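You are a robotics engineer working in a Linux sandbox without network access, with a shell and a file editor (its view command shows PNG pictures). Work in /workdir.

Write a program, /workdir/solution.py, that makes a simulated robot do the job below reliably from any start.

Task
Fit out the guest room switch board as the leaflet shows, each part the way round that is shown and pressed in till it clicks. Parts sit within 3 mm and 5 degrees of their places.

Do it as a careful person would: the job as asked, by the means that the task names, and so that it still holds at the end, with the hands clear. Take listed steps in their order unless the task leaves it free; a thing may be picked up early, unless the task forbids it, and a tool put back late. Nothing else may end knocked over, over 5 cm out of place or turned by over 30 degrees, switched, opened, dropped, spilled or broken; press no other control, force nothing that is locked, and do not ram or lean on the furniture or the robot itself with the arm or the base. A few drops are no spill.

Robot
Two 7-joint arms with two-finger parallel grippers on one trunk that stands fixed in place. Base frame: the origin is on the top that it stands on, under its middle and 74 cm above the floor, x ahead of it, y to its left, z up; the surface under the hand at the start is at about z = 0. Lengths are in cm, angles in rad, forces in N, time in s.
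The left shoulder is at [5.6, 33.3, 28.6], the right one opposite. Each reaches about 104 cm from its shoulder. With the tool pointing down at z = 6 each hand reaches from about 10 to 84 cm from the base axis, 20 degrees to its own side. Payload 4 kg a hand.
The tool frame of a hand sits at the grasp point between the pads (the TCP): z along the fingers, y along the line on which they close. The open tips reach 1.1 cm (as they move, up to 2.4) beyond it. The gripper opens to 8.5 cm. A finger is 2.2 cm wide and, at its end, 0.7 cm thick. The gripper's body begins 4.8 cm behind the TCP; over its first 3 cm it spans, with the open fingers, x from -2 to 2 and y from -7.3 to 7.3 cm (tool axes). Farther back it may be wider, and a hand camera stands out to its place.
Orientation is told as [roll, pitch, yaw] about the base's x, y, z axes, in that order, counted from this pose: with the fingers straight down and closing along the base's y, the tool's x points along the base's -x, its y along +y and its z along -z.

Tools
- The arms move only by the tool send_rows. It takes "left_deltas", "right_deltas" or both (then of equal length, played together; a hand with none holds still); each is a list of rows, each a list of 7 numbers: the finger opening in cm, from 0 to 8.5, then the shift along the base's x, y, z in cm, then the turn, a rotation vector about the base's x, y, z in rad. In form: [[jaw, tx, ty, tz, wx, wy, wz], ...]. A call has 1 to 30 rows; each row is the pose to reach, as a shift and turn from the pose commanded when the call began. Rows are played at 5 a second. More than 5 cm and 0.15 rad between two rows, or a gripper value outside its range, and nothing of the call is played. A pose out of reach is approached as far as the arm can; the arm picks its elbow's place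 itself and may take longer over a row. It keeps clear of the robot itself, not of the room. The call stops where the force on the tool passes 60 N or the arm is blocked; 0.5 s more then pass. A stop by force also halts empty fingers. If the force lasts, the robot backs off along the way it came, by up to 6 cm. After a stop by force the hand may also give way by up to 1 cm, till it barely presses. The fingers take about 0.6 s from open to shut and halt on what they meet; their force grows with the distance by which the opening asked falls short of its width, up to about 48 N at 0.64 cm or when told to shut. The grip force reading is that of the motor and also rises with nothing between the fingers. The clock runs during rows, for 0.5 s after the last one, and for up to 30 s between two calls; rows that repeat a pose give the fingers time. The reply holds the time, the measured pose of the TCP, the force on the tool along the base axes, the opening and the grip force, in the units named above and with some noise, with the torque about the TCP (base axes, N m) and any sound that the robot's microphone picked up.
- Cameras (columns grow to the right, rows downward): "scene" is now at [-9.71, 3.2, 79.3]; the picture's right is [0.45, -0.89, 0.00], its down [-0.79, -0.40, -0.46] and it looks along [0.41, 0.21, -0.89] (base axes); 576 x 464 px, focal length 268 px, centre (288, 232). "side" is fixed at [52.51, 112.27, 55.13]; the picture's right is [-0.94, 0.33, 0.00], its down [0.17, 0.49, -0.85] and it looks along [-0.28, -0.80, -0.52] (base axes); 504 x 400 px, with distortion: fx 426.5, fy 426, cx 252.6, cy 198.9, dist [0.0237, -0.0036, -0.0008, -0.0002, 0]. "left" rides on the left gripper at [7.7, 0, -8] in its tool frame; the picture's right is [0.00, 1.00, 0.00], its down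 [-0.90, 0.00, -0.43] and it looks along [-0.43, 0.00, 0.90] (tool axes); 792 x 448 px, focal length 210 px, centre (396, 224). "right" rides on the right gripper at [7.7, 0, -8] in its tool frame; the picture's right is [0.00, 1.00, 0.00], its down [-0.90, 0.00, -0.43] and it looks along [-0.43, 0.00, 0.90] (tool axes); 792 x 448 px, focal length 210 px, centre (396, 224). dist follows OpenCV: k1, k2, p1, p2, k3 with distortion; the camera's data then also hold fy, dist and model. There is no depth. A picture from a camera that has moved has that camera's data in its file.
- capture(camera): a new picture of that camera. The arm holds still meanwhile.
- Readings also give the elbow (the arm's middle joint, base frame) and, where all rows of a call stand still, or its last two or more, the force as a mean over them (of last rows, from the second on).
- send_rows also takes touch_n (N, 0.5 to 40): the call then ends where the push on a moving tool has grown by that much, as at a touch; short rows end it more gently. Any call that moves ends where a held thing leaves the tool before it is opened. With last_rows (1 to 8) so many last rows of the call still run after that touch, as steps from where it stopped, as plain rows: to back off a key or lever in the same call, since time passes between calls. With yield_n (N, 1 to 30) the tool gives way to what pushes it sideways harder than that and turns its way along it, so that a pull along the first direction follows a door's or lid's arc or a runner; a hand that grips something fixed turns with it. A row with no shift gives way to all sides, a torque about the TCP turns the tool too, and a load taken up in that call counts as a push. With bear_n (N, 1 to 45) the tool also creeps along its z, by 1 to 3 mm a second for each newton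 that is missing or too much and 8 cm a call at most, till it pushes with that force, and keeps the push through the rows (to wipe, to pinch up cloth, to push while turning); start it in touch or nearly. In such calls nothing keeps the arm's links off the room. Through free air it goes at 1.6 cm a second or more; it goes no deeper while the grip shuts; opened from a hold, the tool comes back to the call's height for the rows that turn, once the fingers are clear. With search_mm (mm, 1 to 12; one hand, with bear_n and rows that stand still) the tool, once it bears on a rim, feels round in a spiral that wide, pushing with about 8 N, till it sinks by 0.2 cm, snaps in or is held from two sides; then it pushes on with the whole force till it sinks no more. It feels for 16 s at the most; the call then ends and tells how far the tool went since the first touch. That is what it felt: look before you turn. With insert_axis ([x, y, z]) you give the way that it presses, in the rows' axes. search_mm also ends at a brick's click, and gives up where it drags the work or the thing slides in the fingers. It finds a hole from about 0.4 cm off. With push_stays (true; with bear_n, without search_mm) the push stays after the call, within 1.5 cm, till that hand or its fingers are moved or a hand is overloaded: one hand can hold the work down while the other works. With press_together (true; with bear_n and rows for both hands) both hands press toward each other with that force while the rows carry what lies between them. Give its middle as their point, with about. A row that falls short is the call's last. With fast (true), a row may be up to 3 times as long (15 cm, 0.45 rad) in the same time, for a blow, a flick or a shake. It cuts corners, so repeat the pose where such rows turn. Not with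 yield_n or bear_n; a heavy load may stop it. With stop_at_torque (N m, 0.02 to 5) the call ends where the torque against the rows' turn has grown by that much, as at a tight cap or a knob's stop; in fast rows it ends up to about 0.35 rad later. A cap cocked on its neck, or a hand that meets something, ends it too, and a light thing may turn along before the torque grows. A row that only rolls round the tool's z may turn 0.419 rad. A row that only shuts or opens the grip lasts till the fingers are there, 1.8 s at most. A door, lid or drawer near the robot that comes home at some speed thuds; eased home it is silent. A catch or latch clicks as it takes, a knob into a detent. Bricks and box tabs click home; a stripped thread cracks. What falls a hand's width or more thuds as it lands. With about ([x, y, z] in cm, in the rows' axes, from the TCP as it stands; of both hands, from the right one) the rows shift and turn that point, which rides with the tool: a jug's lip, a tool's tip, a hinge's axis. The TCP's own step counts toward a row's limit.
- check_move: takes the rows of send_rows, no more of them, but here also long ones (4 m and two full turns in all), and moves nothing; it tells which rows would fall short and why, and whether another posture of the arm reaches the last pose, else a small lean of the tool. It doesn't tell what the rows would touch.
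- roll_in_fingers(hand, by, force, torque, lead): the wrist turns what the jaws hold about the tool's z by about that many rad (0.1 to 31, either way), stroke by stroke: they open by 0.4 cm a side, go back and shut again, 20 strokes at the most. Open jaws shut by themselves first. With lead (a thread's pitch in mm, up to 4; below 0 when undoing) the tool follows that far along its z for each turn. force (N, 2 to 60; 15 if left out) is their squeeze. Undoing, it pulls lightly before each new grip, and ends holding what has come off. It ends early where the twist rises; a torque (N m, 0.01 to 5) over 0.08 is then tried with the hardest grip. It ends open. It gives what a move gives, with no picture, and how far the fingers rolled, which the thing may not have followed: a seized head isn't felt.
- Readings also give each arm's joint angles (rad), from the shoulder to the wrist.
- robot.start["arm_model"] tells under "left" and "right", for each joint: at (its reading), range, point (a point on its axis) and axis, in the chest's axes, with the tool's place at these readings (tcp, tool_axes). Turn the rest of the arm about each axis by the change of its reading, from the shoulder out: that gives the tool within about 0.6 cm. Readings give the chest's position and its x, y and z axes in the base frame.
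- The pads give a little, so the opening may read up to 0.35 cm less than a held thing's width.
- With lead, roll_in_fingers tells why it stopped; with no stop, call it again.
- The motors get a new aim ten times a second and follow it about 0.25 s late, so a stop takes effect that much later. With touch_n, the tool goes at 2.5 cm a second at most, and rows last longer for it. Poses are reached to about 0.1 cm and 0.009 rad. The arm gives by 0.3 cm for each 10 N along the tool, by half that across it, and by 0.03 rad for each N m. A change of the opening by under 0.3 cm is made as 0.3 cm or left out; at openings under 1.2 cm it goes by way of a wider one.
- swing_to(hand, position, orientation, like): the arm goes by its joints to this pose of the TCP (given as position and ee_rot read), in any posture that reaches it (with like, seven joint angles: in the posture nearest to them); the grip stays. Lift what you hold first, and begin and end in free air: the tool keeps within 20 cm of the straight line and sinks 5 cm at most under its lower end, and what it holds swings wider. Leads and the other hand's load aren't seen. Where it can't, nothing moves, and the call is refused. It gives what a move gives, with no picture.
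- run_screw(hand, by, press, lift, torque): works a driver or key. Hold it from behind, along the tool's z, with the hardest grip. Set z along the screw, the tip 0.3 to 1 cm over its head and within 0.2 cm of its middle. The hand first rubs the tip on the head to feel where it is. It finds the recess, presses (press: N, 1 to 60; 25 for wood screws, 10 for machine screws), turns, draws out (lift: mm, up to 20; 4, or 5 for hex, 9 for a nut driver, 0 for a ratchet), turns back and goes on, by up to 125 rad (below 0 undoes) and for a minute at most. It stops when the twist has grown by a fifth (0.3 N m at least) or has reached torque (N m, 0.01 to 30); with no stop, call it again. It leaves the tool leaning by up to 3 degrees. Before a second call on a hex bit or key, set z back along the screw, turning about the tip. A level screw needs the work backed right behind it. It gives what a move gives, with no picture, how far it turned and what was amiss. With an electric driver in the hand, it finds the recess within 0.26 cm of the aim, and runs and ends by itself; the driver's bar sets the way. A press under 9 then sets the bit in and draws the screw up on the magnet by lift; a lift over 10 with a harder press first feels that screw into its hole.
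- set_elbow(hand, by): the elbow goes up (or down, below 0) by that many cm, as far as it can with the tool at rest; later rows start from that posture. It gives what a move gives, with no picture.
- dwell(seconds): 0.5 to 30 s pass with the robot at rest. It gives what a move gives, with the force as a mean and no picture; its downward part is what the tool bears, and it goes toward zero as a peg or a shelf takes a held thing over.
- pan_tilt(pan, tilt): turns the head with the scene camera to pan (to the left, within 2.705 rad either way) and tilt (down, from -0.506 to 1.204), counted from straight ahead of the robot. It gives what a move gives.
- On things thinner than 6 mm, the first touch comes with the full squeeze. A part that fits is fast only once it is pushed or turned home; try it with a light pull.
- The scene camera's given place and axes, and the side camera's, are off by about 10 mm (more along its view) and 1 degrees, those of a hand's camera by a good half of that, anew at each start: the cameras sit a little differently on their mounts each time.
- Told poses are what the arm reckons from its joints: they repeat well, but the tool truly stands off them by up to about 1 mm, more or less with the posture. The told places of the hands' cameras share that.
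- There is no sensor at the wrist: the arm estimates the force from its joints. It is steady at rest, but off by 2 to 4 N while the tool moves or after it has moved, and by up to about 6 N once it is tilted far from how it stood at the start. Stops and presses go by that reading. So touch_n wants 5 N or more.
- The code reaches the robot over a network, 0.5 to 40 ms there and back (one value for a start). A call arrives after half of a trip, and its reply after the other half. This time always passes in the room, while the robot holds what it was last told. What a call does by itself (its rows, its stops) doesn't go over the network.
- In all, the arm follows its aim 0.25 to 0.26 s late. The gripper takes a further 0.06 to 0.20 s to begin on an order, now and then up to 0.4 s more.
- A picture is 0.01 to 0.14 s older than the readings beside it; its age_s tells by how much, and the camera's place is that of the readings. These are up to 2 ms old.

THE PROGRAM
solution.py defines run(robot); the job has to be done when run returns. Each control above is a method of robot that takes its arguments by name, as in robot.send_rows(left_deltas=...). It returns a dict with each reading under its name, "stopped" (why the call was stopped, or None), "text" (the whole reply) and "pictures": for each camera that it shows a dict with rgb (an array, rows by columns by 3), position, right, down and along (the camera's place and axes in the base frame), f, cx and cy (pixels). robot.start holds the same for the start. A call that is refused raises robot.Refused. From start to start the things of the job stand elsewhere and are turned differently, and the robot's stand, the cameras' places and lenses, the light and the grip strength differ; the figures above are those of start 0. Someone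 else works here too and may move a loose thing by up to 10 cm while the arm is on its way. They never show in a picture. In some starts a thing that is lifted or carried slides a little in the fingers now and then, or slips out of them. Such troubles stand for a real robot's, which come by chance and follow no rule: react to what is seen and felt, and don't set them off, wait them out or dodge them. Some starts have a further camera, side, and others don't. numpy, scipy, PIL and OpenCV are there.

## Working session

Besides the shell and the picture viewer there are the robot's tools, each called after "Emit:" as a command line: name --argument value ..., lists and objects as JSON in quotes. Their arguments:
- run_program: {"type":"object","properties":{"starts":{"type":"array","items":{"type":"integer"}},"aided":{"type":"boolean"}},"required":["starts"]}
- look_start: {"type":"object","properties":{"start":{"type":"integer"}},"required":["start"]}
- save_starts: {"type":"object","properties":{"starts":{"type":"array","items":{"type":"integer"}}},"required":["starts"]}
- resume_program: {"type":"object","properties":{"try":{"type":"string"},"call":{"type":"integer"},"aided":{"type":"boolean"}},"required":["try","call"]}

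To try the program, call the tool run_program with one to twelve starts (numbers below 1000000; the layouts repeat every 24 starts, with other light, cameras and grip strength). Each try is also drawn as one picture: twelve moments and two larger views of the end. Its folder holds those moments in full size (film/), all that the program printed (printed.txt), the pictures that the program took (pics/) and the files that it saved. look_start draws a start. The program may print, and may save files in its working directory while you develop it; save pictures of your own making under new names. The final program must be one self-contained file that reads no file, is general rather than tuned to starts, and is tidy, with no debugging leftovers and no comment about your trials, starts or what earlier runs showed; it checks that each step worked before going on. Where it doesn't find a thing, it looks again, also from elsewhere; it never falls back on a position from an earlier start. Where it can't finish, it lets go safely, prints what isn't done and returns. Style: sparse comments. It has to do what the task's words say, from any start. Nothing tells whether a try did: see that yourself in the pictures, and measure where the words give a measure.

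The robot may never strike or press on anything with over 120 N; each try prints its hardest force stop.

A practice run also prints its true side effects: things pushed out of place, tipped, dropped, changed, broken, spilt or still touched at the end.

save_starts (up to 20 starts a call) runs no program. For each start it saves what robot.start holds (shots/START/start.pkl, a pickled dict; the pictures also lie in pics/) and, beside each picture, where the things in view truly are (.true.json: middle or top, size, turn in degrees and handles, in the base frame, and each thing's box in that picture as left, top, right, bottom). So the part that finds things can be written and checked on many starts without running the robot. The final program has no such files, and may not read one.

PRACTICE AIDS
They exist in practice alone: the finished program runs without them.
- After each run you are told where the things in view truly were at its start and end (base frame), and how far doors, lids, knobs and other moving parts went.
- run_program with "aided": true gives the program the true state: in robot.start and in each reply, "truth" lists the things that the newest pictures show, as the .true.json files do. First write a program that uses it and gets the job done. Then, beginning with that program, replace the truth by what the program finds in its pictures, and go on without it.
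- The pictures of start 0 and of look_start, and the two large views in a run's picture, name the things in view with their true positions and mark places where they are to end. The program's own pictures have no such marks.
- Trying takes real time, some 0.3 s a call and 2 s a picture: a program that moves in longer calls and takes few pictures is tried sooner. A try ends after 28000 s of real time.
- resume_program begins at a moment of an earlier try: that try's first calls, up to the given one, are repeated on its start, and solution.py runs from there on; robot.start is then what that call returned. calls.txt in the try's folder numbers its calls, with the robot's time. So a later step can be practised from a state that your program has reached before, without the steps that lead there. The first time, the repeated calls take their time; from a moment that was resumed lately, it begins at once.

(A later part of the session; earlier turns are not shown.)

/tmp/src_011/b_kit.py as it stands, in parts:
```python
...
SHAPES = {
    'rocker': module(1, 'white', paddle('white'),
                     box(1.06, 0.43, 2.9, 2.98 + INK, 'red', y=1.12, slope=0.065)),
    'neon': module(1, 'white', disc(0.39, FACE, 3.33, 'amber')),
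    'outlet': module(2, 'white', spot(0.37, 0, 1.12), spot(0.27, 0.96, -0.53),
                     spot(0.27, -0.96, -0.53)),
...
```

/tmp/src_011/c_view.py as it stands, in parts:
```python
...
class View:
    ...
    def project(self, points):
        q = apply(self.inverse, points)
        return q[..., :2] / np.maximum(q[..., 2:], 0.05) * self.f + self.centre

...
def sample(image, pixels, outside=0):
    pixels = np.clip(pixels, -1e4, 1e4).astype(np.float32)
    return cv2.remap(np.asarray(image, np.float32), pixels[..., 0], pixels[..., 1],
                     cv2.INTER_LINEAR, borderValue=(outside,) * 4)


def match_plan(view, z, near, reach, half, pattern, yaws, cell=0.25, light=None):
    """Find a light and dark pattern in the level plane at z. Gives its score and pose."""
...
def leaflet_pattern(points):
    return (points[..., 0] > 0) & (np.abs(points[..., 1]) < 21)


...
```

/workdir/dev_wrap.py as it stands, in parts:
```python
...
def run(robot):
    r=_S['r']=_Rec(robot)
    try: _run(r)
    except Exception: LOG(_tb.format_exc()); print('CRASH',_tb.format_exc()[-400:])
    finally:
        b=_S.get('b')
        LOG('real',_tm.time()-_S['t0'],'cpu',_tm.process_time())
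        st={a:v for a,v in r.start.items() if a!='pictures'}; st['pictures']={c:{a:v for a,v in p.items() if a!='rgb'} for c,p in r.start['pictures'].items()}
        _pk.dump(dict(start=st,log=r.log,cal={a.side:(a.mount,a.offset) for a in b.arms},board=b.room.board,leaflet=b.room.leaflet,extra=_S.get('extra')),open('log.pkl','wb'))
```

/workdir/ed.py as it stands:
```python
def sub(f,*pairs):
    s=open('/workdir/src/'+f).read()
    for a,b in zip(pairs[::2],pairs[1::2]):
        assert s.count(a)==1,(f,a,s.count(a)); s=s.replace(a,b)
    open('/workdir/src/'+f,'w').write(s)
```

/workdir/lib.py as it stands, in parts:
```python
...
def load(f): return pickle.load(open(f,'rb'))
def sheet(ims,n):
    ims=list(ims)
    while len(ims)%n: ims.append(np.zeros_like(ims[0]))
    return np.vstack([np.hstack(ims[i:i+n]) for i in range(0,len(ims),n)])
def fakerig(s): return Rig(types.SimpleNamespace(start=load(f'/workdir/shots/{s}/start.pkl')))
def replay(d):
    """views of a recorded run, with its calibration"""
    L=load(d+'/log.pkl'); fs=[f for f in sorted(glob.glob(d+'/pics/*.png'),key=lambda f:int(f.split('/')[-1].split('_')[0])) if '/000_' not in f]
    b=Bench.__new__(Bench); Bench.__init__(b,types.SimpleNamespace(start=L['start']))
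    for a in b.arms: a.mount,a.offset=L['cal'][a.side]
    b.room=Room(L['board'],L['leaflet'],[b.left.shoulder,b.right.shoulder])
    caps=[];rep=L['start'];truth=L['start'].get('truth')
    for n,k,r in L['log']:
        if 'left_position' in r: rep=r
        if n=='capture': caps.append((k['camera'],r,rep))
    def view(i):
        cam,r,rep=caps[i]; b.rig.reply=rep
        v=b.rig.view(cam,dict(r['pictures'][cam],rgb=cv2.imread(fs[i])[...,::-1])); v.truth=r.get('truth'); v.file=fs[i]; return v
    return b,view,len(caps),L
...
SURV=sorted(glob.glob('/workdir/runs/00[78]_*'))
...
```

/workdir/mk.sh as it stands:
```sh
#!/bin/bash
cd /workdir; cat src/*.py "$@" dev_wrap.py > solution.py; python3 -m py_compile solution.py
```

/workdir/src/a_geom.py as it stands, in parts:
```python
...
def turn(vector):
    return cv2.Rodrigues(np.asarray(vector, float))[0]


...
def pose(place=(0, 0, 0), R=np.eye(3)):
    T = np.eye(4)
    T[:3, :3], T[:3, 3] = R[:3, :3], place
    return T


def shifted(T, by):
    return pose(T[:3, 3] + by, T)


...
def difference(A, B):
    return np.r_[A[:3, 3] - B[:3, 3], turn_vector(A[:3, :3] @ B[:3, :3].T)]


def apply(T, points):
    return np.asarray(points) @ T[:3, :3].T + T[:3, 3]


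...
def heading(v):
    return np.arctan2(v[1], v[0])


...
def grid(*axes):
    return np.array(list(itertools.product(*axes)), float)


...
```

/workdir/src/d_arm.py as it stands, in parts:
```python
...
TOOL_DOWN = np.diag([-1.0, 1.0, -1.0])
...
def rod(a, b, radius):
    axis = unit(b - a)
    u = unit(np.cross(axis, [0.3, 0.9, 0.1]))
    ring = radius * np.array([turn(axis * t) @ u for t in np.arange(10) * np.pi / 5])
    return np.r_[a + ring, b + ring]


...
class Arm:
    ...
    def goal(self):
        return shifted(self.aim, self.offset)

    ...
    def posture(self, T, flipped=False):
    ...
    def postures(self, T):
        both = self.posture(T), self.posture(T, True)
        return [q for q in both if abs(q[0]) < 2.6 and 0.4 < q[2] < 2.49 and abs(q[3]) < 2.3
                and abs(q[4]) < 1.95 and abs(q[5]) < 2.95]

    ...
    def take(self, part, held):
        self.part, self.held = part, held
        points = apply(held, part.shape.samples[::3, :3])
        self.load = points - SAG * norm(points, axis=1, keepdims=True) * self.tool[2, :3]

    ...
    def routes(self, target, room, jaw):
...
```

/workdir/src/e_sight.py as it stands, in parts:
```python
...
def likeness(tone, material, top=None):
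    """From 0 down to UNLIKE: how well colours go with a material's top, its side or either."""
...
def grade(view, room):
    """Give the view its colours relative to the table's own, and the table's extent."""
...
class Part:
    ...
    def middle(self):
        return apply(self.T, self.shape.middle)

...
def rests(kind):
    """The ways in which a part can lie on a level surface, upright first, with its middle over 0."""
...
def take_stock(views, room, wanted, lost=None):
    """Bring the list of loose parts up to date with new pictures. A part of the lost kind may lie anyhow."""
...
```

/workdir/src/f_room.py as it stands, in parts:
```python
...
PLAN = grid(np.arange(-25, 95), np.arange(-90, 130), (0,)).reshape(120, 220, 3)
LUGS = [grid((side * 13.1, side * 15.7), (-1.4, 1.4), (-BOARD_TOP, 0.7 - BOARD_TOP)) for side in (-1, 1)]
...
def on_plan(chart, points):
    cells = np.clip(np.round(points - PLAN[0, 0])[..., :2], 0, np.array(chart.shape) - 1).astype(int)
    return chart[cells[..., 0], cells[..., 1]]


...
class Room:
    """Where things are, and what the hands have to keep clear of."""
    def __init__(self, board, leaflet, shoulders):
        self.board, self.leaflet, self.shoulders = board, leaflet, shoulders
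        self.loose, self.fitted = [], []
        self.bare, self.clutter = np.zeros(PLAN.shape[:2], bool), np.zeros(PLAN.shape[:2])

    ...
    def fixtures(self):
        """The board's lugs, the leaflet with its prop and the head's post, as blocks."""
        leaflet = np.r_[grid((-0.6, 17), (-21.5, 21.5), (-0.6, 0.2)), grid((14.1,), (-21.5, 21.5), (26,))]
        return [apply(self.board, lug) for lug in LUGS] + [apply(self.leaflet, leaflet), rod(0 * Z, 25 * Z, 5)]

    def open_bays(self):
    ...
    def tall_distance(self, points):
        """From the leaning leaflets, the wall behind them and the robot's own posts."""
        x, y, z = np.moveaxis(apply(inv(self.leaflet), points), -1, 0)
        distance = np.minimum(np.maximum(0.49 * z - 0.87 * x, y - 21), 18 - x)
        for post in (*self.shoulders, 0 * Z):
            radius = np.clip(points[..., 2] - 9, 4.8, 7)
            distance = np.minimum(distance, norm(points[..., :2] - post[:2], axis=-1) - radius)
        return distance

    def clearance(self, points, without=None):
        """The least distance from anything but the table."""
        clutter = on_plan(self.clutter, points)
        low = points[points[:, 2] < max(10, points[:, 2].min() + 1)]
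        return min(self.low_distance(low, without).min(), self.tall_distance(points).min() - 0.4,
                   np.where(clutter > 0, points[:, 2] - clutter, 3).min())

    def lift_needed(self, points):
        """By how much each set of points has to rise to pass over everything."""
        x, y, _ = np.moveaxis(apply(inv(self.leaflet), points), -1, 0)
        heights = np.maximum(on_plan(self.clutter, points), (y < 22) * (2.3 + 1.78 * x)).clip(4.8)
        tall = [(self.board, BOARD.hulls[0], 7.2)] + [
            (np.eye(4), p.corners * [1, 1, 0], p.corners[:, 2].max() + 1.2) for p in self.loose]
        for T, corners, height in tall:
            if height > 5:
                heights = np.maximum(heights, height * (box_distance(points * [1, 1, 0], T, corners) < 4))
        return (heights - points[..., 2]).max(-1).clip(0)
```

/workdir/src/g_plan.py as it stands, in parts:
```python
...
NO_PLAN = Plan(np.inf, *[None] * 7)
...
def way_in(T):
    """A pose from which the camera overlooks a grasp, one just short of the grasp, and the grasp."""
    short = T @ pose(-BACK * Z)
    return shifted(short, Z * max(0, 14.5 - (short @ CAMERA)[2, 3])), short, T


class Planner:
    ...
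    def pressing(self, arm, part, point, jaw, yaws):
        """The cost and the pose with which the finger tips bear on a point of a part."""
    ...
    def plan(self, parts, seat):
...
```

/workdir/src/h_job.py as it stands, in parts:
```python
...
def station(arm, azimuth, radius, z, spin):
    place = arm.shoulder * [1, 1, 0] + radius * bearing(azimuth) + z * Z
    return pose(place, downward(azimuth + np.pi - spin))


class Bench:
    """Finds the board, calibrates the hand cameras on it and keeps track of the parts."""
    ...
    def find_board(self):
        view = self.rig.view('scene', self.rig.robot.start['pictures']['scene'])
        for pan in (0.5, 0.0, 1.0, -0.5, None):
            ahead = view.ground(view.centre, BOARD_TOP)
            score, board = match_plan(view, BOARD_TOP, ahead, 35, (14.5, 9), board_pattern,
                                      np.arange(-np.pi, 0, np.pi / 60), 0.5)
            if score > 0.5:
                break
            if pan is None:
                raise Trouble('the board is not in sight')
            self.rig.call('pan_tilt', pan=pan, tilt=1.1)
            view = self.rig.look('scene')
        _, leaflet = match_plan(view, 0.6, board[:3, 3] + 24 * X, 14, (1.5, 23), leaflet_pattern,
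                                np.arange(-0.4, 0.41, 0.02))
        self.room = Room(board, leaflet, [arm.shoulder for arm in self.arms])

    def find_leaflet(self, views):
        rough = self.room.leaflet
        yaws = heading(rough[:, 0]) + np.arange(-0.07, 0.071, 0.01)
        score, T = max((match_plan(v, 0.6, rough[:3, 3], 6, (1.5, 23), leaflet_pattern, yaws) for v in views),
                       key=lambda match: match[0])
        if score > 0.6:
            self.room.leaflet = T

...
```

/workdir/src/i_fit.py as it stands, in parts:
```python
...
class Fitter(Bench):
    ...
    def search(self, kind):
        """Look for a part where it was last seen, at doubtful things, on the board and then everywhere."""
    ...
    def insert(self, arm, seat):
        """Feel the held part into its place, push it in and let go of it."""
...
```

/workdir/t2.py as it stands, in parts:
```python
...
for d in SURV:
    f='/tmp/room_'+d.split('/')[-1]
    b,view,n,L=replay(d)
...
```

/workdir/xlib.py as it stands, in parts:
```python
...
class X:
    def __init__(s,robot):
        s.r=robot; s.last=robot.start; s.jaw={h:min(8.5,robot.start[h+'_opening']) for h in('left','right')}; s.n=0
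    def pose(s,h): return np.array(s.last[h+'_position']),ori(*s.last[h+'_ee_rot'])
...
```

```bash
cd /workdir && cat > t3.py <<'E'
from lib import *
import lib,time,os,sys
st=Counter(); lib.LOG=lambda *a: st.update([a[0].strip()])
rng=np.random.default_rng(int(sys.argv[1]))
_route=Arm.route
def route(s,stops,*a): s.q1=stops[-1]; return _route(s,stops,*a)
Arm.route=route
def put(a,T,q=None,op=None):
    a.aim=shifted(T,-a.offset); R=a.rig.reply; s=a.side
    R[s+'_position']=a.aim[:3,3]; R[s+'_ee_rot']=Rotation.from_matrix(T[:3,:3]@TOOL_DOWN).as_euler('xyz')
    if q is not None: R[s+'_joint angles']=np.r_[0,0,0,0,q[3:]*[a.sign,1,a.sign]]
    if op: R[s+'_opening']=op
def go(a,T,r,jaw):
    w=next(a.routes(T,r,jaw),None); st['go']+=1
    if w is None: st['FAIL']+=1; a.q1=(a.postures(T)+[a.posture(T)])[0]
    elif a.part: st['high']+=max(P[2,3] for P in w)>16
    put(a,T,a.q1,jaw); return '' if w else '!'
def do(pl,r,kind,seat):
    s=kind[:2]
    for _ in range(5):
        p=pl.plan([q for q in r.loose if q.kind==kind],seat)
        if p is NO_PLAN: return s+':NONE'
        a=p.arm; T=p.part.T@p.hold
        tl=np.degrees(np.arccos(-np.clip([T[2, 2], (p.goal @ p.hold)[2, 2]], -1, 1))).round().astype(int)
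        s+=f":{a.side[0]}{tl[0]}"+('' if p.direct else f'/{tl[1]}m{p.goal[:2,3].astype(int)}')
        s+=go(a,way_in(T)[0],r,p.jaw); put(a,shifted(T,2.5*Z),op=p.width); a.take(p.part,inv(p.hold)); r.loose.remove(p.part)
        s+=go(a,shifted(p.goal@p.hold,3*Z),r,p.width)*2; a.part,a.load=None,np.zeros((0,3)); put(a,shifted(p.goal@p.hold,5*Z))
        if p.direct: return s
        p.part.T=p.goal; r.loose.append(p.part)
    return s+':LOOP'
for d in SURV[int(sys.argv[1])%2::2]:
    f='/tmp/room_'+d.split('/')[-1]
    b,view,n,L=replay(d)
    if not os.path.exists(f):
        V=[view(i) for i in range(10,n)]; b.find_leaflet(V); take_stock(V,b.room,Counter(list(SHAPES)))
        pickle.dump((b.room.leaflet,b.room.bare,b.room.clutter,[(p.kind,p.T,p.quality) for p in b.room.loose]),open(f,'wb'))
    b.rig.reply=dict(L['start'])
    r=b.room; r.leaflet,r.bare,r.clutter,P=load(f); r.loose=[]
    for k,T,q in P:
        if k=='rocker' and T[2,2]<.5: k='neon'
        p=Part(k,T); p.quality=q; r.loose.append(p)
    pl=Planner(r,b.arms); F=Fitter(b.rig.robot); out=[]; t=time.time()
    for kind,seat in F.steps:
        seat=r.board@seat; keep=r.loose; tag=''
        mine=[p for p in r.loose if p.kind==kind]
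        if kind!='frame' and rng.random()<.3:
            while 1:
                p=Part(kind,pose([rng.uniform(5,50),rng.uniform(0,70),0],turn(Z*rng.uniform(0,7)))@rests(kind)[rng.integers(len(rests(kind)))]); p.quality=.8
                pts=apply(p.T,p.shape.samples[:,:3])
                if r.clearance(pts)>.1: break
            keep=mine[1:]; r.loose=[q for q in r.loose if q.kind!=kind]+[p]; tag=f'DROP{p.middle[:2].astype(int)}{p.T[2,:3].round().astype(int)}'
        s=do(pl,r,kind,seat)
        if tag: r.loose=[q for q in r.loose if q.kind!=kind]+keep; st['drops']+=1
        r.fitted.append(Part(kind,seat))
        if '!' in s or 'NONE' in s or 'LOOP' in s or s.count(':')>3 or kind=='frame': out.append(tag+s)
    fr=r.fitted[-1]; ends=sorted(grid((-12.1, 12.1), (0,), (0.86,)), key=lambda end: -apply(fr.T, end)[1])
    print(d[-8:],r.board[:2,3].round(),round(time.time()-t),' '.join(out),np.round([pl.pressing(a,fr,e,0,(-np.pi/2,np.pi/2))[0] for a,e in zip(b.arms,ends)],1))
print(dict(st))
E
(python3 t3.py 0 > /tmp/o0 2>&1 &  python3 t3.py 1 > /tmp/o1 2>&1; wait); cat /tmp/o0 /tmp/o1 | cut -c1-330
```

```text
_start15 [25. 37.] 45 DROP[37 36][ 0  0 -1]ch:l0/0m[32 16]:r56/42m[21 15]:r42/40m[23 15]:r14 fr:r0 [0.4 0.1]
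7_start6 [30. 22.] 30 fr:l0 [0.4 0.1]
_start10 [30. 32.] 24 fr:r0 [0.2 0.1]
8_start2 [30. 22.] 18 DROP[39 35][ 0  0 -1]ro:l0/0m[42 51]:r56/42m[12 15]:r42/40m[14 15]:r0 fr:l0 [0.4 0.1]
8_start8 [30. 22.] 25 fr:l0 [0.4 0.1]
{'go': 288, 'high': np.int64(2), 'drops': 24, 'detour': 11}
_start22 [25. 17.] 24 fr:r0 [0.6 0.1]
8_start1 [30. 32.] 50 DROP[41 67][ 0  0 -1]ro:l0/0m[43 76]:l56/42m[42 77]:l42/40m[43 76]:l0 DROP[21 31][ 0  0 -1]le:NONE DROP[14 19][ 0  0 -1]kn:r49/41m[ 3 16]!!:r42/48m[11 15]:r14 fr:l0 [0.1 0.1]
_start12 [30. 32.] 50 fr:l0 [0.1 0.1]
_start20 [30. 32.] 40 DROP[40 17][ 0  0 -1]ou:l0/0m[29  9]:l42/56m[22 -5]:l42/40m[22 -6]:r0 fr:l0!! [0.1 0.1]
8_start9 [30. 32.] 50 fr:l0 [0.2 0.1]
{'go': 280, 'high': np.int64(1), 'drops': 26, 'detour': 18, 'FAIL': 2}
```

```bash
cd /workdir && cat > /tmp/a.py <<'E'
import sys; sys.path.insert(0,'/workdir'); sys.argv=['',0]
src=open('t3.py').read(); exec(src[:src.index('for d in SURV')])
d=[x for x in SURV if x.endswith('start20')][0]
b,view,n,L=replay(d); b.rig.reply=dict(L['start']); r=b.room
r.leaflet,r.bare,r.clutter,P=load('/tmp/room_'+d.split('/')[-1])
p=Part('frame',[T for k,T,q in P if k=='frame'][0]); p.quality=.8; r.loose=[p]
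pl=Planner(r,b.arms); q=pl.plan([p],r.board); a=q.arm
print(p.middle,heading(p.T[:,0]),(p.T@q.hold)[:3,3],(q.goal@q.hold)[:3,3],difference(q.goal,p.T),q.cost)
print(a.postures(p.T@q.hold),a.postures(q.goal@q.hold))
E
python3 /tmp/a.py
```

```text
[49.717  3.874  0.43 ] 0.03362728135518599 [37.647  3.468  2.645] [29.951 19.929  6.445] [-19.756  28.132   3.8     0.      0.      1.536] 1.3018458877126489
[array([ 0.856,  0.773,  1.724,  0.   ,  0.645, -0.748])] [array([ 1.146,  0.878,  1.306,  0.   ,  0.958, -1.995])]
```

```bash
cd /workdir && cat > /tmp/a.py <<'E'
import sys; sys.path.insert(0,'/workdir')
from lib import *
ims=[]
for s in range(24):
    b=Bench(types.SimpleNamespace(start=load(f'shots/{s}/start.pkl'))); b.find_board()
    v=b.rig.view('scene',b.rig.robot.start['pictures']['scene'])
    x,y=np.meshgrid(np.arange(72,-2,-.4),np.arange(50,-55,-.4),indexing='ij')
    im=sample(v.rgb,v.project(np.dstack([x,y,0*x])))[...,::-1]; im=(255*(im/255)**.7).astype(np.uint8).copy()
    for yy in (0,-20): im[::4,int((50-yy)/.4)]=(0,255,255)
    cv2.putText(im,str(s),(2,180),0,.6,(0,0,255),2); ims.append(im)
cv2.imwrite('v/a.png',sheet(ims,6))
E
python3 /tmp/a.py
```

```text
(no output)
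```

View /workdir/v/a.png

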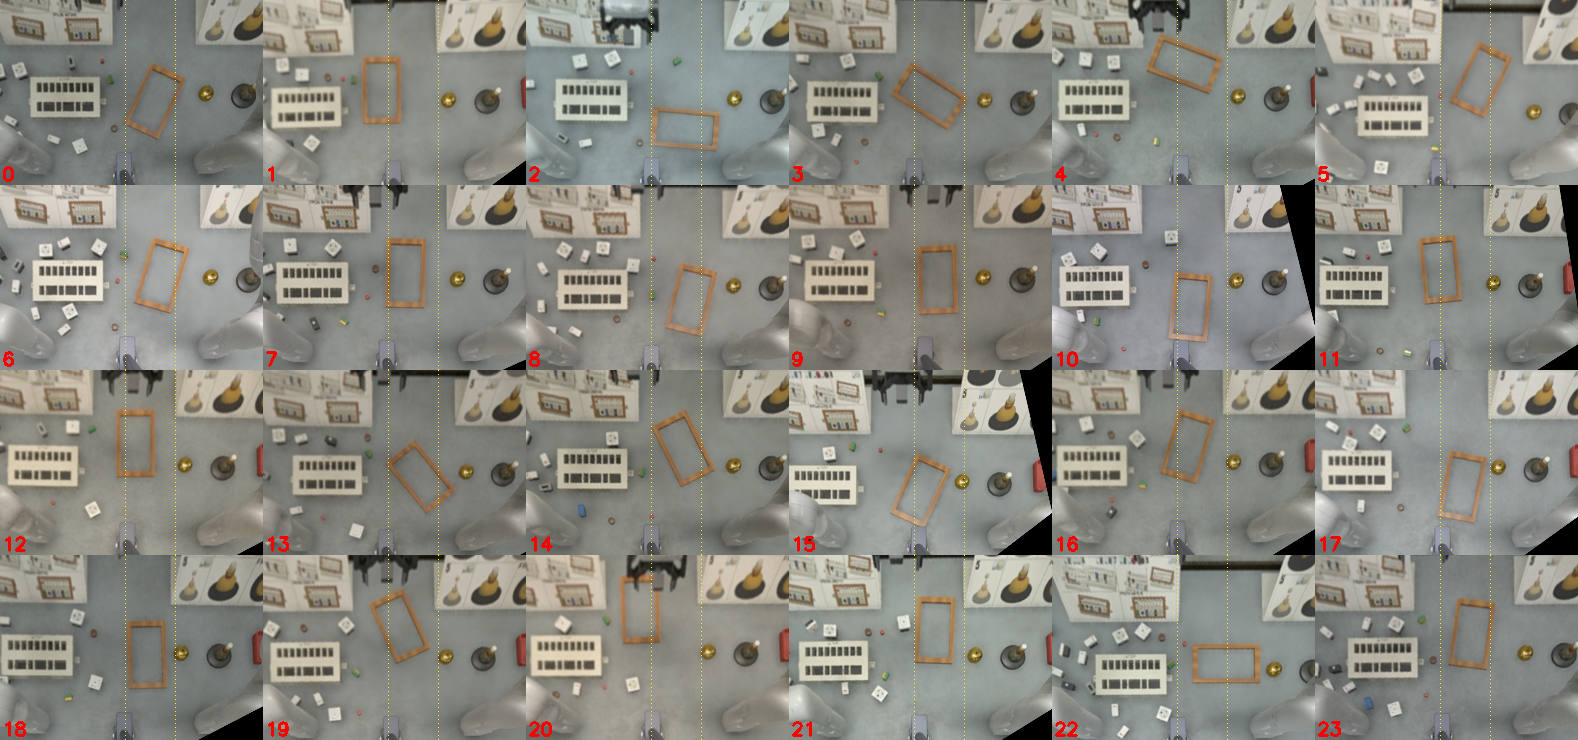

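```bash
cd /workdir && python3 - <<'E'
from ed import sub
sub('h_job.py',"        self.room = Room(board, leaflet, [arm.shoulder for arm in self.arms])\n",
"""        self.room = Room(board, leaflet, [arm.shoulder for arm in self.arms])
        score, corner = match_plan(view, 0.6, leaflet[:3, 3] - 52 * Y, 14, (1.5, 10),
                                   lambda points: leaflet_pattern(points + 21 * Y), np.arange(-0.3, 0.31, 0.02))
        if score > 0.6:
            self.room.next_leaflet = corner @ pose([-2, -19, 0])
""")
sub('f_room.py',"        self.loose, self.fitted = [], []\n","        self.next_leaflet = leaflet @ pose(-42 * Y)\n        self.loose, self.fitted = [], []\n",
'''the leaflet with its prop and''','''the leaflets with their props and''',
"        return [apply(self.board, lug) for lug in LUGS] + [apply(self.leaflet, leaflet), rod(0 * Z, 25 * Z, 5)]\n",
"        return [*apply(self.board, LUGS), apply(self.leaflet, leaflet), apply(self.next_leaflet, leaflet),\n                rod(0 * Z, 25 * Z, 5)]\n",
'''        x, y, z = np.moveaxis(apply(inv(self.leaflet), points), -1, 0)
        distance = np.minimum(np.maximum(0.49 * z - 0.87 * x, y - 21), 18 - x)
''','''        distance = self.leaflet[0, 3] + 18 - points[..., 0]
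        for leaflet in (self.leaflet, self.next_leaflet):
            x, y, z = np.moveaxis(apply(inv(leaflet), points), -1, 0)
            distance = np.minimum(distance, np.maximum(0.49 * z - 0.87 * x, np.abs(y) - 21))
''',
'''        x, y, _ = np.moveaxis(apply(inv(self.leaflet), points), -1, 0)
        heights = np.maximum(on_plan(self.clutter, points), (y < 22) * (2.3 + 1.78 * x)).clip(4.8)
''','''        heights = on_plan(self.clutter, points).clip(4.8)
        for leaflet in (self.leaflet, self.next_leaflet):
            x, y, _ = np.moveaxis(apply(inv(leaflet), points), -1, 0)
            heights = np.maximum(heights, (np.abs(y) < 22) * (2.3 + 1.78 * x))
''')
s=open('dev_wrap.py').read().replace("leaflet=b.room.leaflet,","leaflet=b.room.leaflet,next=b.room.next_leaflet,"); open('dev_wrap.py','w').write(s)
s=open('lib.py').read().replace("    caps=[];","    b.room.next_leaflet=L.get('next',pose(L['leaflet'][:3,3]+[-2,-73,0]))\n    caps=[];"); open('lib.py','w').write(s)
E
cat > /tmp/a.py <<'E'
import sys; sys.path.insert(0,'/workdir'); sys.argv=['',0]
src=open('t3.py').read(); exec(src[:src.index('for d in SURV')])
for s in range(24):
    b=Bench(types.SimpleNamespace(start=load(f'shots/{s}/start.pkl'))); b.find_board(); r=b.room
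    v=grade(b.rig.view('scene',b.rig.robot.start['pictures']['scene']),r)
    wood=(likeness(v.tone,'wood')>-2)&~v.fixed
    _,T=match_plan(v,.6,[35,-5],22,(15,9.5),frame_pattern,np.arange(0,np.pi,np.pi/60),.5,wood)
    p=Part('frame',shifted(T,-.6*Z)); p.quality=.8; r.loose=[p]; b.rig.reply=dict(b.rig.reply)
    r.bare=(PLAN[...,0]>0)&(PLAN[...,1]>-15)&(PLAN[...,1]<85)
    r.fitted=[Part(k,r.board@S) for k,S in Fitter(b.rig.robot).steps[:-1]]
    for a in b.arms: T=station(a,.5,30,20,0); put(a,T,a.posture(T))
    st.clear(); o=do(Planner(r,b.arms),r,'frame',r.board)
    print(s,(r.next_leaflet-r.leaflet)[:2,3].round(),o,'D'*st['detour'],'H'*int(st['high']),end=' | ')
E
python3 /tmp/a.py
```

```text
0 [ -2. -73.] fr:l0   | 1 [ -0. -73.] fr:r0   | 2 [ -4. -76.] fr:l0   | 3 [ -3. -71.] fr:l0   | 4 [ -2. -74.] fr:l0   | 5 [ -2. -73.] fr:r0   | 6 [ -3. -73.] fr:l0   | 7 [ -1. -72.] fr:l0   | 8 [ -2. -73.] fr:l0   | 9 [ -2. -74.] fr:l0   | 10 [ -1. -73.] fr:l0   | 11 [ -2. -72.] fr:r0   | 12 [ -4. -73.] fr:l0   | 13 [ -2. -73.] fr:l0   | 14 [ -1. -74.] fr:l0   | 15 [ -3. -72.] fr:r0   | 16 [ -3. -73.] fr:l0   | 17 [ -2. -73.] fr:r0  H | 18 [ -3. -75.] fr:l0   | 19 [ -1. -73.] fr:r0   | 20 [  1. -76.] fr:r0  H | 21 [ -0. -73.] fr:r0   | 22 [ -2. -73.] fr:r0   | 23 [  1. -80.] fr:l0   | 
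```

```bash
cd /workdir && ./mk.sh && cat > rep.py <<'E'
import sys,glob,re
from collections import Counter
for f in sorted(glob.glob(f'/workdir/runs/{sys.argv[1]}*/dev.txt')):
    L=open(f).read().split('\n'); c=lambda k:sum(k in l for l in L)
    print('==',f.split('/')[-2],L[-2][:20],'snaps',c('heard: snap'),'plans',c('PLAN'),'setdown',c('set down'),'detour',c('detour'),'search',c('search'))
    n=0
    for l in L:
        m=re.search(r'inhand \[(.*?)\]',l)
        if any(k in l for k in ('TROUBLE','Error','push False','pop','thud','its limit','blocked','REFUSED','DROP')) or 'stock' in l and '{} {}' not in l or m and any(float(x) for x in m[1].split()):
            n+=1
            if n<=int((sys.argv[2:] or [9])[0]): print('  ',re.sub(r' +',' ',l)[:150])
E
```

```text
(no output)
```

Emit:
run_program --starts '[26,27,34,39,46,53,4]'

```text
start 26: the program ran to its end; ended at 1014 s after 765 calls; force stops 0; side effects: none; picture: runs/016_start26/film.png
truly, at the start (base frame, cm): neon indicator middle [49.8, 60.6, 1.2], turned 149.0 degrees; rocker switch middle [34.2, 61.8, 1.4], turned 112.0 degrees; rocker switch middle [36.8, 55.9, 1.4], turned 180.0 degrees; rocker switch middle [14.8, 41.3, 1.4], turned -3.0 degrees; rocker switch middle [50.3, 50.7, 1.4], turned 16.0 degrees; rocker switch middle [14.4, 24.5, 1.4], turned 13.0 degrees; rocker switch middle [46.8, 70.0, 1.4], turned -4.0 degrees; rocker switch middle [36.3, 46.0, 1.4], turned -175.0 degrees; rocker switch middle [12.5, 67.0, 1.4], turned 113.0 degrees; grey fuse holder middle [16.4, 33.4, 1.4], turned -33.0 degrees; fan regulator middle [45.2, 26.7, 1.8], turned -77.0 degrees; blue chime switch middle [23.6, 51.1, 1.4], turned 33.0 degrees; three-pin outlet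 middle [31.1, 55.4, 1.4], turned -79.0 degrees; black aerial outlet middle [31.9, 69.7, 1.4], turned -132.0 degrees; three-pin outlet middle [46.4, 14.5, 1.4], turned -62.0 degrees; brown fan knob middle [15.2, 4.1, 0.7], turned -106.0 degrees
truly, at the end (base frame, cm): neon indicator middle [33.7, 31.8, 3.7], turned 90.0 degrees; rocker switch middle [33.6, 17.1, 3.4], turned -90.0 degrees; rocker switch middle [33.6, 14.6, 3.4], turned -90.0 degrees; rocker switch middle [33.7, 29.3, 3.4], turned -90.0 degrees; rocker switch middle [33.6, 19.5, 3.4], turned -90.0 degrees; rocker switch middle [33.7, 26.9, 3.4], turned -90.0 degrees; rocker switch middle [33.6, 24.4, 3.4], turned -90.0 degrees; rocker switch middle [33.6, 12.2, 3.4], turned -90.0 degrees; rocker switch middle [33.6, 22.0, 3.4], turned -90.0 degrees; grey fuse holder middle [26.5, 31.8, 3.4], turned -90.0 degrees; fan regulator middle [26.4, 28.1, 3.8], turned -90.0 degrees; blue chime switch middle [26.4, 24.5, 3.5], turned -90.0 degrees; three-pin outlet middle [26.4, 13.4, 3.4], turned -90.0 degrees; black aerial outlet middle [26.4, 17.1, 3.4], turned 90.0 degrees; three-pin outlet middle [26.4, 20.8, 3.4], turned -90.0 degrees; brown fan knob middle [26.4, 28.1, 5.5], turned -106.0 degrees
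carrier: it did not click home
lens: it has turned in the fingers
lens: the arm fell short

start 27: the program ran to its end; ended at 1370 s after 1019 calls; force stops 0; side effects: none; picture: runs/016_start27/film.png
truly, at the start (base frame, cm): neon indicator middle [28.5, 64.8, 1.2], turned 34.0 degrees; rocker switch middle [36.4, 55.8, 1.4], turned 108.0 degrees; rocker switch middle [47.2, 42.8, 1.4], turned 176.0 degrees; rocker switch middle [16.1, 29.6, 1.4], turned -114.0 degrees; rocker switch middle [24.5, 50.4, 1.4], turned -35.0 degrees; rocker switch middle [5.8, 67.4, 1.4], turned -145.0 degrees; rocker switch middle [14.9, 73.8, 1.4], turned 16.0 degrees; rocker switch middle [29.4, 76.7, 1.4], turned 66.0 degrees; rocker switch middle [48.4, 76.3, 1.4], turned 153.0 degrees; grey fuse holder middle [17.1, 43.9, 1.4], turned 131.0 degrees; fan regulator middle [19.6, 36.3, 1.8], turned 9.0 degrees; blue chime switch middle [9.2, 55.8, 1.4], turned -57.0 degrees; three-pin outlet middle [46.4, 25.5, 1.4], turned 109.0 degrees; black aerial outlet middle [51.1, 56.7, 1.4], turned -75.0 degrees; three-pin outlet middle [37.6, 47.9, 1.4], turned -142.0 degrees; brown fan knob middle [15.9, 19.1, 0.7], turned -166.0 degrees
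truly, at the end (base frame, cm): neon indicator middle [33.6, 36.8, 3.7], turned 90.0 degrees; rocker switch middle [33.6, 17.2, 3.4], turned -90.0 degrees; rocker switch middle [33.6, 19.6, 3.4], turned -90.0 degrees; rocker switch middle [33.7, 34.3, 3.4], turned -90.0 degrees; rocker switch middle [33.6, 31.9, 3.4], turned -90.0 degrees; rocker switch middle [33.6, 27.0, 3.4], turned -90.0 degrees; rocker switch middle [33.6, 24.5, 3.4], turned -90.0 degrees; rocker switch middle [33.6, 22.1, 3.4], turned -90.0 degrees; rocker switch middle [33.6, 29.4, 3.4], turned -90.0 degrees; grey fuse holder middle [26.4, 36.8, 3.4], turned 90.0 degrees; fan regulator middle [26.4, 33.1, 3.8], turned -90.0 degrees; blue chime switch middle [26.4, 29.4, 3.4], turned -90.0 degrees; three-pin outlet middle [26.4, 18.4, 3.4], turned -90.0 degrees; black aerial outlet middle [26.4, 22.1, 3.4], turned -90.0 degrees; three-pin outlet middle [26.4, 25.8, 3.4], turned -90.0 degrees; brown fan knob middle [26.4, 33.1, 5.5], turned -177.0 degrees
outlet: stopped in row 15 (right hand): the held thing left the tool; the commanded pose is now the measured one
chime: it has turned in the fingers
carrier: it did not click home
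carrier: it has turned in the fingers
carrier: it did not click home

start 34: the program ran to its end; ended at 1398 s after 888 calls; force stops 0; side effects: none; picture: runs/016_start34/film.png
truly, at the start (base frame, cm): neon indicator middle [38.6, 59.9, 1.2], turned 113.0 degrees; rocker switch middle [11.8, 66.2, 1.4], turned 157.0 degrees; rocker switch middle [11.4, 80.6, 1.4], turned -117.0 degrees; rocker switch middle [49.2, 61.7, 1.4], turned 41.0 degrees; rocker switch middle [31.8, 68.2, 1.4], turned 5.0 degrees; rocker switch middle [7.7, 48.8, 1.4], turned 167.0 degrees; rocker switch middle [19.2, 37.9, 1.4], turned -81.0 degrees; rocker switch middle [12.4, 41.9, 1.4], turned 117.0 degrees; rocker switch middle [44.2, 72.5, 1.4], turned -131.0 degrees; grey fuse holder middle [30.0, 55.9, 1.4], turned -128.0 degrees; fan regulator middle [44.0, 30.6, 1.8], turned 49.0 degrees; blue chime switch middle [30.5, 79.9, 1.4], turned -34.0 degrees; three-pin outlet middle [40.7, 42.2, 1.4], turned 26.0 degrees; black aerial outlet middle [46.3, 51.7, 1.4], turned 10.0 degrees; three-pin outlet middle [49.2, 2.6, 1.4], turned 92.0 degrees; brown fan knob middle [39.8, 12.8, 0.7], turned 24.0 degrees
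truly, at the end (base frame, cm): neon indicator middle [33.6, 41.8, 3.7], turned 90.0 degrees; rocker switch middle [33.6, 24.7, 3.4], turned -90.0 degrees; rocker switch middle [33.6, 27.1, 3.4], turned -90.0 degrees; rocker switch middle [33.6, 29.6, 3.4], turned -90.0 degrees; rocker switch middle [33.6, 22.2, 3.4], turned -90.0 degrees; rocker switch middle [33.6, 34.5, 3.4], turned -90.0 degrees; rocker switch middle [33.6, 36.9, 3.4], turned -90.0 degrees; rocker switch middle [33.6, 39.4, 3.4], turned -90.0 degrees; rocker switch middle [33.6, 32.0, 3.4], turned -90.0 degrees; grey fuse holder middle [26.4, 41.8, 3.4], turned -90.0 degrees; fan regulator middle [26.4, 38.1, 3.8], turned -90.0 degrees; blue chime switch middle [26.4, 34.4, 3.4], turned -90.0 degrees; three-pin outlet middle [26.4, 23.4, 3.4], turned -90.0 degrees; black aerial outlet middle [26.4, 27.1, 3.4], turned 90.0 degrees; three-pin outlet middle [26.4, 30.8, 3.4], turned -90.0 degrees; brown fan knob middle [39.8, 12.8, 0.7], turned 24.0 degrees
rocker: it has turned in the fingers
regulator: stopped in row 4 (left hand): the held thing left the tool; the commanded pose is now the measured one
aerial: stopped in row 13 (left hand): the held thing left the tool; the commanded pose is now the measured one
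carrier: it has turned in the fingers
carrier: it has turned in the fingers
carrier: stopped in row 13 (left hand): the held thing left the tool; the commanded pose is now the measured one
carrier: there is no way to take hold of it
carrier: there is no way to take hold of it
carrier: there is no way to take hold of it
carrier: there is no way to take hold of it
carrier: there is no way to take hold of it
carrier: there is no way to take hold of it
carrier: there is no way to take hold of it
carrier: there is no way to take hold of it
carrier: there is no way to take hold of it
carrier: there is no way to take hold of it
carrier: there is no way to take hold of it
carrier: there is no way to take hold of it
Stopped: the carrier could not be fitted. Not fitted: carrier, lens, knob, frame.

start 39: the program ran to its end; ended at 884 s after 698 calls; force stops 0; side effects: none; picture: runs/016_start39/film.png
truly, at the start (base frame, cm): neon indicator middle [41.9, 75.8, 1.2], turned 164.0 degrees; rocker switch middle [36.2, 54.0, 1.4], turned -168.0 degrees; rocker switch middle [-1.2, 59.2, 1.4], turned 85.0 degrees; rocker switch middle [34.2, 61.2, 1.4], turned -96.0 degrees; rocker switch middle [44.3, 64.1, 1.4], turned 180.0 degrees; rocker switch middle [48.7, 79.9, 1.4], turned 11.0 degrees; rocker switch middle [20.1, 87.7, 1.4], turned -93.0 degrees; rocker switch middle [41.9, 56.7, 1.4], turned 146.0 degrees; rocker switch middle [8.1, 62.4, 1.4], turned 13.0 degrees; grey fuse holder middle [19.1, 72.4, 1.4], turned 169.0 degrees; fan regulator middle [24.5, 60.5, 1.8], turned 88.0 degrees; blue chime switch middle [23.7, 78.0, 1.4], turned 92.0 degrees; three-pin outlet middle [34.9, 69.2, 1.4], turned 68.0 degrees; black aerial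 outlet middle [5.4, 43.2, 1.4], turned 56.0 degrees; three-pin outlet middle [38.0, 34.9, 1.4], turned 8.0 degrees; brown fan knob middle [12.2, 43.8, 0.7], turned -68.0 degrees
truly, at the end (base frame, cm): neon indicator middle [28.7, 46.8, 3.8], turned 90.0 degrees; rocker switch middle [28.6, 34.5, 3.4], turned -90.0 degrees; rocker switch middle [28.7, 44.3, 3.4], turned -90.0 degrees; rocker switch middle [28.6, 27.2, 3.4], turned -90.0 degrees; rocker switch middle [28.6, 32.1, 3.4], turned -90.0 degrees; rocker switch middle [28.6, 41.9, 3.4], turned -90.0 degrees; rocker switch middle [28.6, 39.4, 3.4], turned -90.0 degrees; rocker switch middle [28.6, 29.6, 3.4], turned -90.0 degrees; rocker switch middle [28.6, 37.0, 3.4], turned -90.0 degrees; grey fuse holder middle [21.4, 46.8, 3.4], turned 90.0 degrees; fan regulator middle [21.4, 43.1, 3.8], turned -90.0 degrees; blue chime switch middle [21.4, 39.4, 3.4], turned -90.0 degrees; three-pin outlet middle [21.4, 28.4, 3.4], turned -90.0 degrees; black aerial outlet middle [21.4, 32.1, 3.4], turned -90.0 degrees; three-pin outlet middle [21.4, 35.8, 3.4], turned -90.0 degrees; brown fan knob middle [21.4, 43.1, 5.5], turned -61.0 degrees
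knob: it has turned in the fingers

start 46: the program ran to its end; ended at 1079 s after 793 calls; force stops 0; side effects: none; picture: runs/016_start46/film.png
truly, at the start (base frame, cm): neon indicator middle [35.4, 43.1, 1.2], turned -100.0 degrees; rocker switch middle [45.4, 59.3, 1.4], turned -20.0 degrees; rocker switch middle [12.1, 23.3, 1.4], turned -87.0 degrees; rocker switch middle [3.8, 20.3, 1.4], turned 52.0 degrees; rocker switch middle [38.4, 32.5, 1.4], turned -146.0 degrees; rocker switch middle [42.5, 49.9, 1.4], turned 5.0 degrees; rocker switch middle [32.2, 35.7, 1.4], turned -100.0 degrees; rocker switch middle [26.8, 45.5, 1.4], turned -23.0 degrees; grey fuse holder middle [20.5, 32.4, 1.4], turned 123.0 degrees; fan regulator middle [42.0, 12.6, 1.8], turned -37.0 degrees; blue chime switch middle [13.0, 61.4, 1.4], turned 104.0 degrees; three-pin outlet middle [40.3, 21.2, 1.4], turned -64.0 degrees; black aerial outlet middle [21.6, 41.1, 1.4], turned -16.0 degrees; three-pin outlet middle [10.5, 4.9, 1.4], turned -21.0 degrees; brown fan knob middle [40.8, 5.6, 0.7], turned -133.0 degrees; red lens middle [38.3, -3.3, 0.6], turned -35.0 degrees
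truly, at the end (base frame, cm): neon indicator middle [28.6, 26.8, 3.7], turned -90.0 degrees; rocker switch middle [28.6, 9.6, 3.4], turned -90.0 degrees; rocker switch middle [28.6, 24.3, 3.4], turned -90.0 degrees; rocker switch middle [28.6, 21.9, 3.4], turned -90.0 degrees; rocker switch middle [28.6, 17.0, 3.4], turned -90.0 degrees; rocker switch middle [28.6, 7.2, 3.4], turned -90.0 degrees; rocker switch middle [28.6, 14.5, 3.4], turned -90.0 degrees; rocker switch middle [28.6, 12.1, 3.4], turned -90.0 degrees; rocker switch middle [28.6, 19.4, 3.4], turned -91.0 degrees; grey fuse holder middle [21.4, 26.8, 3.4], turned -90.0 degrees; fan regulator middle [21.4, 23.1, 3.8], turned -90.0 degrees; blue chime switch middle [21.4, 19.4, 3.4], turned -90.0 degrees; three-pin outlet middle [21.4, 15.8, 3.4], turned -90.0 degrees; black aerial outlet middle [21.4, 12.1, 3.4], turned -90.0 degrees; three-pin outlet middle [21.4, 8.4, 3.4], turned -90.0 degrees; brown fan knob middle [40.8, 5.6, 0.7], turned -133.0 degrees
neon: stopped in row 5 (left hand): the held thing left the tool; the commanded pose is now the measured one
carrier: it has turned in the fingers
carrier: it has turned in the fingers
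Stopped: the carrier could not be fitted. Not fitted: carrier, lens, knob, frame.

start 53: the program ran to its end; ended at 1149 s after 822 calls; force stops 0; side effects: none; picture: runs/016_start53/film.png
truly, at the start (base frame, cm): neon indicator middle [20.7, 44.1, 1.2], turned 128.0 degrees; rocker switch middle [32.3, 61.6, 1.4], turned 168.0 degrees; rocker switch middle [28.1, 40.1, 1.4], turned -153.0 degrees; rocker switch middle [41.1, 24.4, 1.4], turned -24.0 degrees; rocker switch middle [39.5, 18.1, 1.4], turned 123.0 degrees; rocker switch middle [15.5, 61.2, 1.4], turned -20.0 degrees; rocker switch middle [38.6, 30.3, 1.4], turned 71.0 degrees; rocker switch middle [1.9, 42.6, 1.4], turned 153.0 degrees; rocker switch middle [30.0, 33.3, 1.4], turned -168.0 degrees; grey fuse holder middle [36.2, 53.2, 1.4], turned 165.0 degrees; fan regulator middle [29.2, 49.0, 1.8], turned 180.0 degrees; blue chime switch middle [49.7, 52.7, 1.4], turned -151.0 degrees; three-pin outlet middle [5.8, 21.8, 1.4], turned -98.0 degrees; black aerial outlet middle [42.9, 45.0, 1.4], turned 2.0 degrees; three-pin outlet middle [40.9, 8.3, 1.4], turned -61.0 degrees; brown fan knob middle [8.6, 1.1, 0.7], turned -142.0 degrees
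truly, at the end (base frame, cm): neon indicator middle [28.6, 26.8, 3.7], turned 90.0 degrees; rocker switch middle [28.6, 17.0, 3.4], turned -90.0 degrees; rocker switch middle [28.6, 19.4, 3.4], turned -90.0 degrees; rocker switch middle [28.6, 9.6, 3.4], turned -90.0 degrees; rocker switch middle [28.6, 7.2, 3.4], turned -90.0 degrees; rocker switch middle [28.6, 14.5, 3.4], turned -90.0 degrees; rocker switch middle [28.6, 12.1, 3.4], turned -90.0 degrees; rocker switch middle [28.6, 21.9, 3.4], turned -90.0 degrees; rocker switch middle [28.6, 24.3, 3.4], turned -90.0 degrees; grey fuse holder middle [21.4, 26.8, 3.4], turned 91.0 degrees; fan regulator middle [21.4, 23.1, 3.8], turned -90.0 degrees; blue chime switch middle [21.4, 19.4, 3.4], turned -89.0 degrees; three-pin outlet middle [21.4, 8.4, 3.4], turned -90.0 degrees; black aerial outlet middle [21.4, 12.1, 3.4], turned -90.0 degrees; three-pin outlet middle [21.4, 15.8, 3.4], turned -90.0 degrees; brown fan knob middle [8.6, 1.1, 0.7], turned -142.0 degrees
Stopped: the carrier could not be fitted. Not fitted: carrier, lens, knob, frame.

start 4: the program ran to its end; ended at 1409 s after 1208 calls; force stops 0; side effects: none; picture: runs/016_start4/film.png
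truly, at the start (base frame, cm): neon indicator middle [35.4, 78.9, 1.2], turned 118.0 degrees; rocker switch middle [50.2, 71.3, 1.4], turned -116.0 degrees; rocker switch middle [19.3, 37.1, 1.4], turned -78.0 degrees; rocker switch middle [23.6, 62.1, 1.4], turned -110.0 degrees; rocker switch middle [37.8, 54.6, 1.4], turned -163.0 degrees; rocker switch middle [6.5, 72.4, 1.4], turned 159.0 degrees; rocker switch middle [37.4, 70.8, 1.4], turned 150.0 degrees; rocker switch middle [12.4, 45.5, 1.4], turned 176.0 degrees; rocker switch middle [48.5, 64.6, 1.4], turned -161.0 degrees; grey fuse holder middle [27.1, 55.0, 1.4], turned -50.0 degrees; fan regulator middle [46.3, 35.7, 1.8], turned -7.0 degrees; blue chime switch middle [7.2, 50.1, 1.4], turned 32.0 degrees; three-pin outlet middle [47.6, 47.4, 1.4], turned -124.0 degrees; black aerial outlet middle [19.3, 68.8, 1.4], turned -120.0 degrees; three-pin outlet middle [45.1, 25.0, 1.4], turned 4.0 degrees; brown fan knob middle [17.0, 24.3, 0.7], turned 134.0 degrees
truly, at the end (base frame, cm): neon indicator middle [33.6, 41.8, 3.7], turned 90.0 degrees; rocker switch middle [33.6, 34.4, 3.4], turned -90.0 degrees; rocker switch middle [33.6, 39.3, 3.4], turned -90.0 degrees; rocker switch middle [33.6, 29.5, 3.4], turned -90.0 degrees; rocker switch middle [33.6, 22.2, 3.4], turned -90.0 degrees; rocker switch middle [33.7, 32.0, 3.4], turned -90.0 degrees; rocker switch middle [33.6, 24.6, 3.4], turned -90.0 degrees; rocker switch middle [33.7, 36.9, 3.4], turned -90.0 degrees; rocker switch middle [33.6, 27.1, 3.4], turned -90.0 degrees; grey fuse holder middle [26.4, 41.8, 3.4], turned -90.0 degrees; fan regulator middle [26.4, 38.1, 3.8], turned -90.0 degrees; blue chime switch middle [26.4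, 34.4, 3.4], turned -90.0 degrees; three-pin outlet middle [26.4, 23.4, 3.4], turned -90.0 degrees; black aerial outlet middle [26.4, 27.1, 3.4], turned 90.0 degrees; three-pin outlet middle [26.4, 30.8, 3.4], turned -90.0 degrees; brown fan knob middle [26.4, 38.1, 5.5], turned 173.0 degrees
regulator: the arm fell short
carrier: stopped in row 15 (left hand): the held thing left the tool; the commanded pose is now the measured one
knob: it has turned in the fingers
knob: the arm fell short
knob: it has turned in the fingers
knob: the arm fell short
knob: the arm fell short
knob: it has turned in the fingers
frame: it did not click home
```

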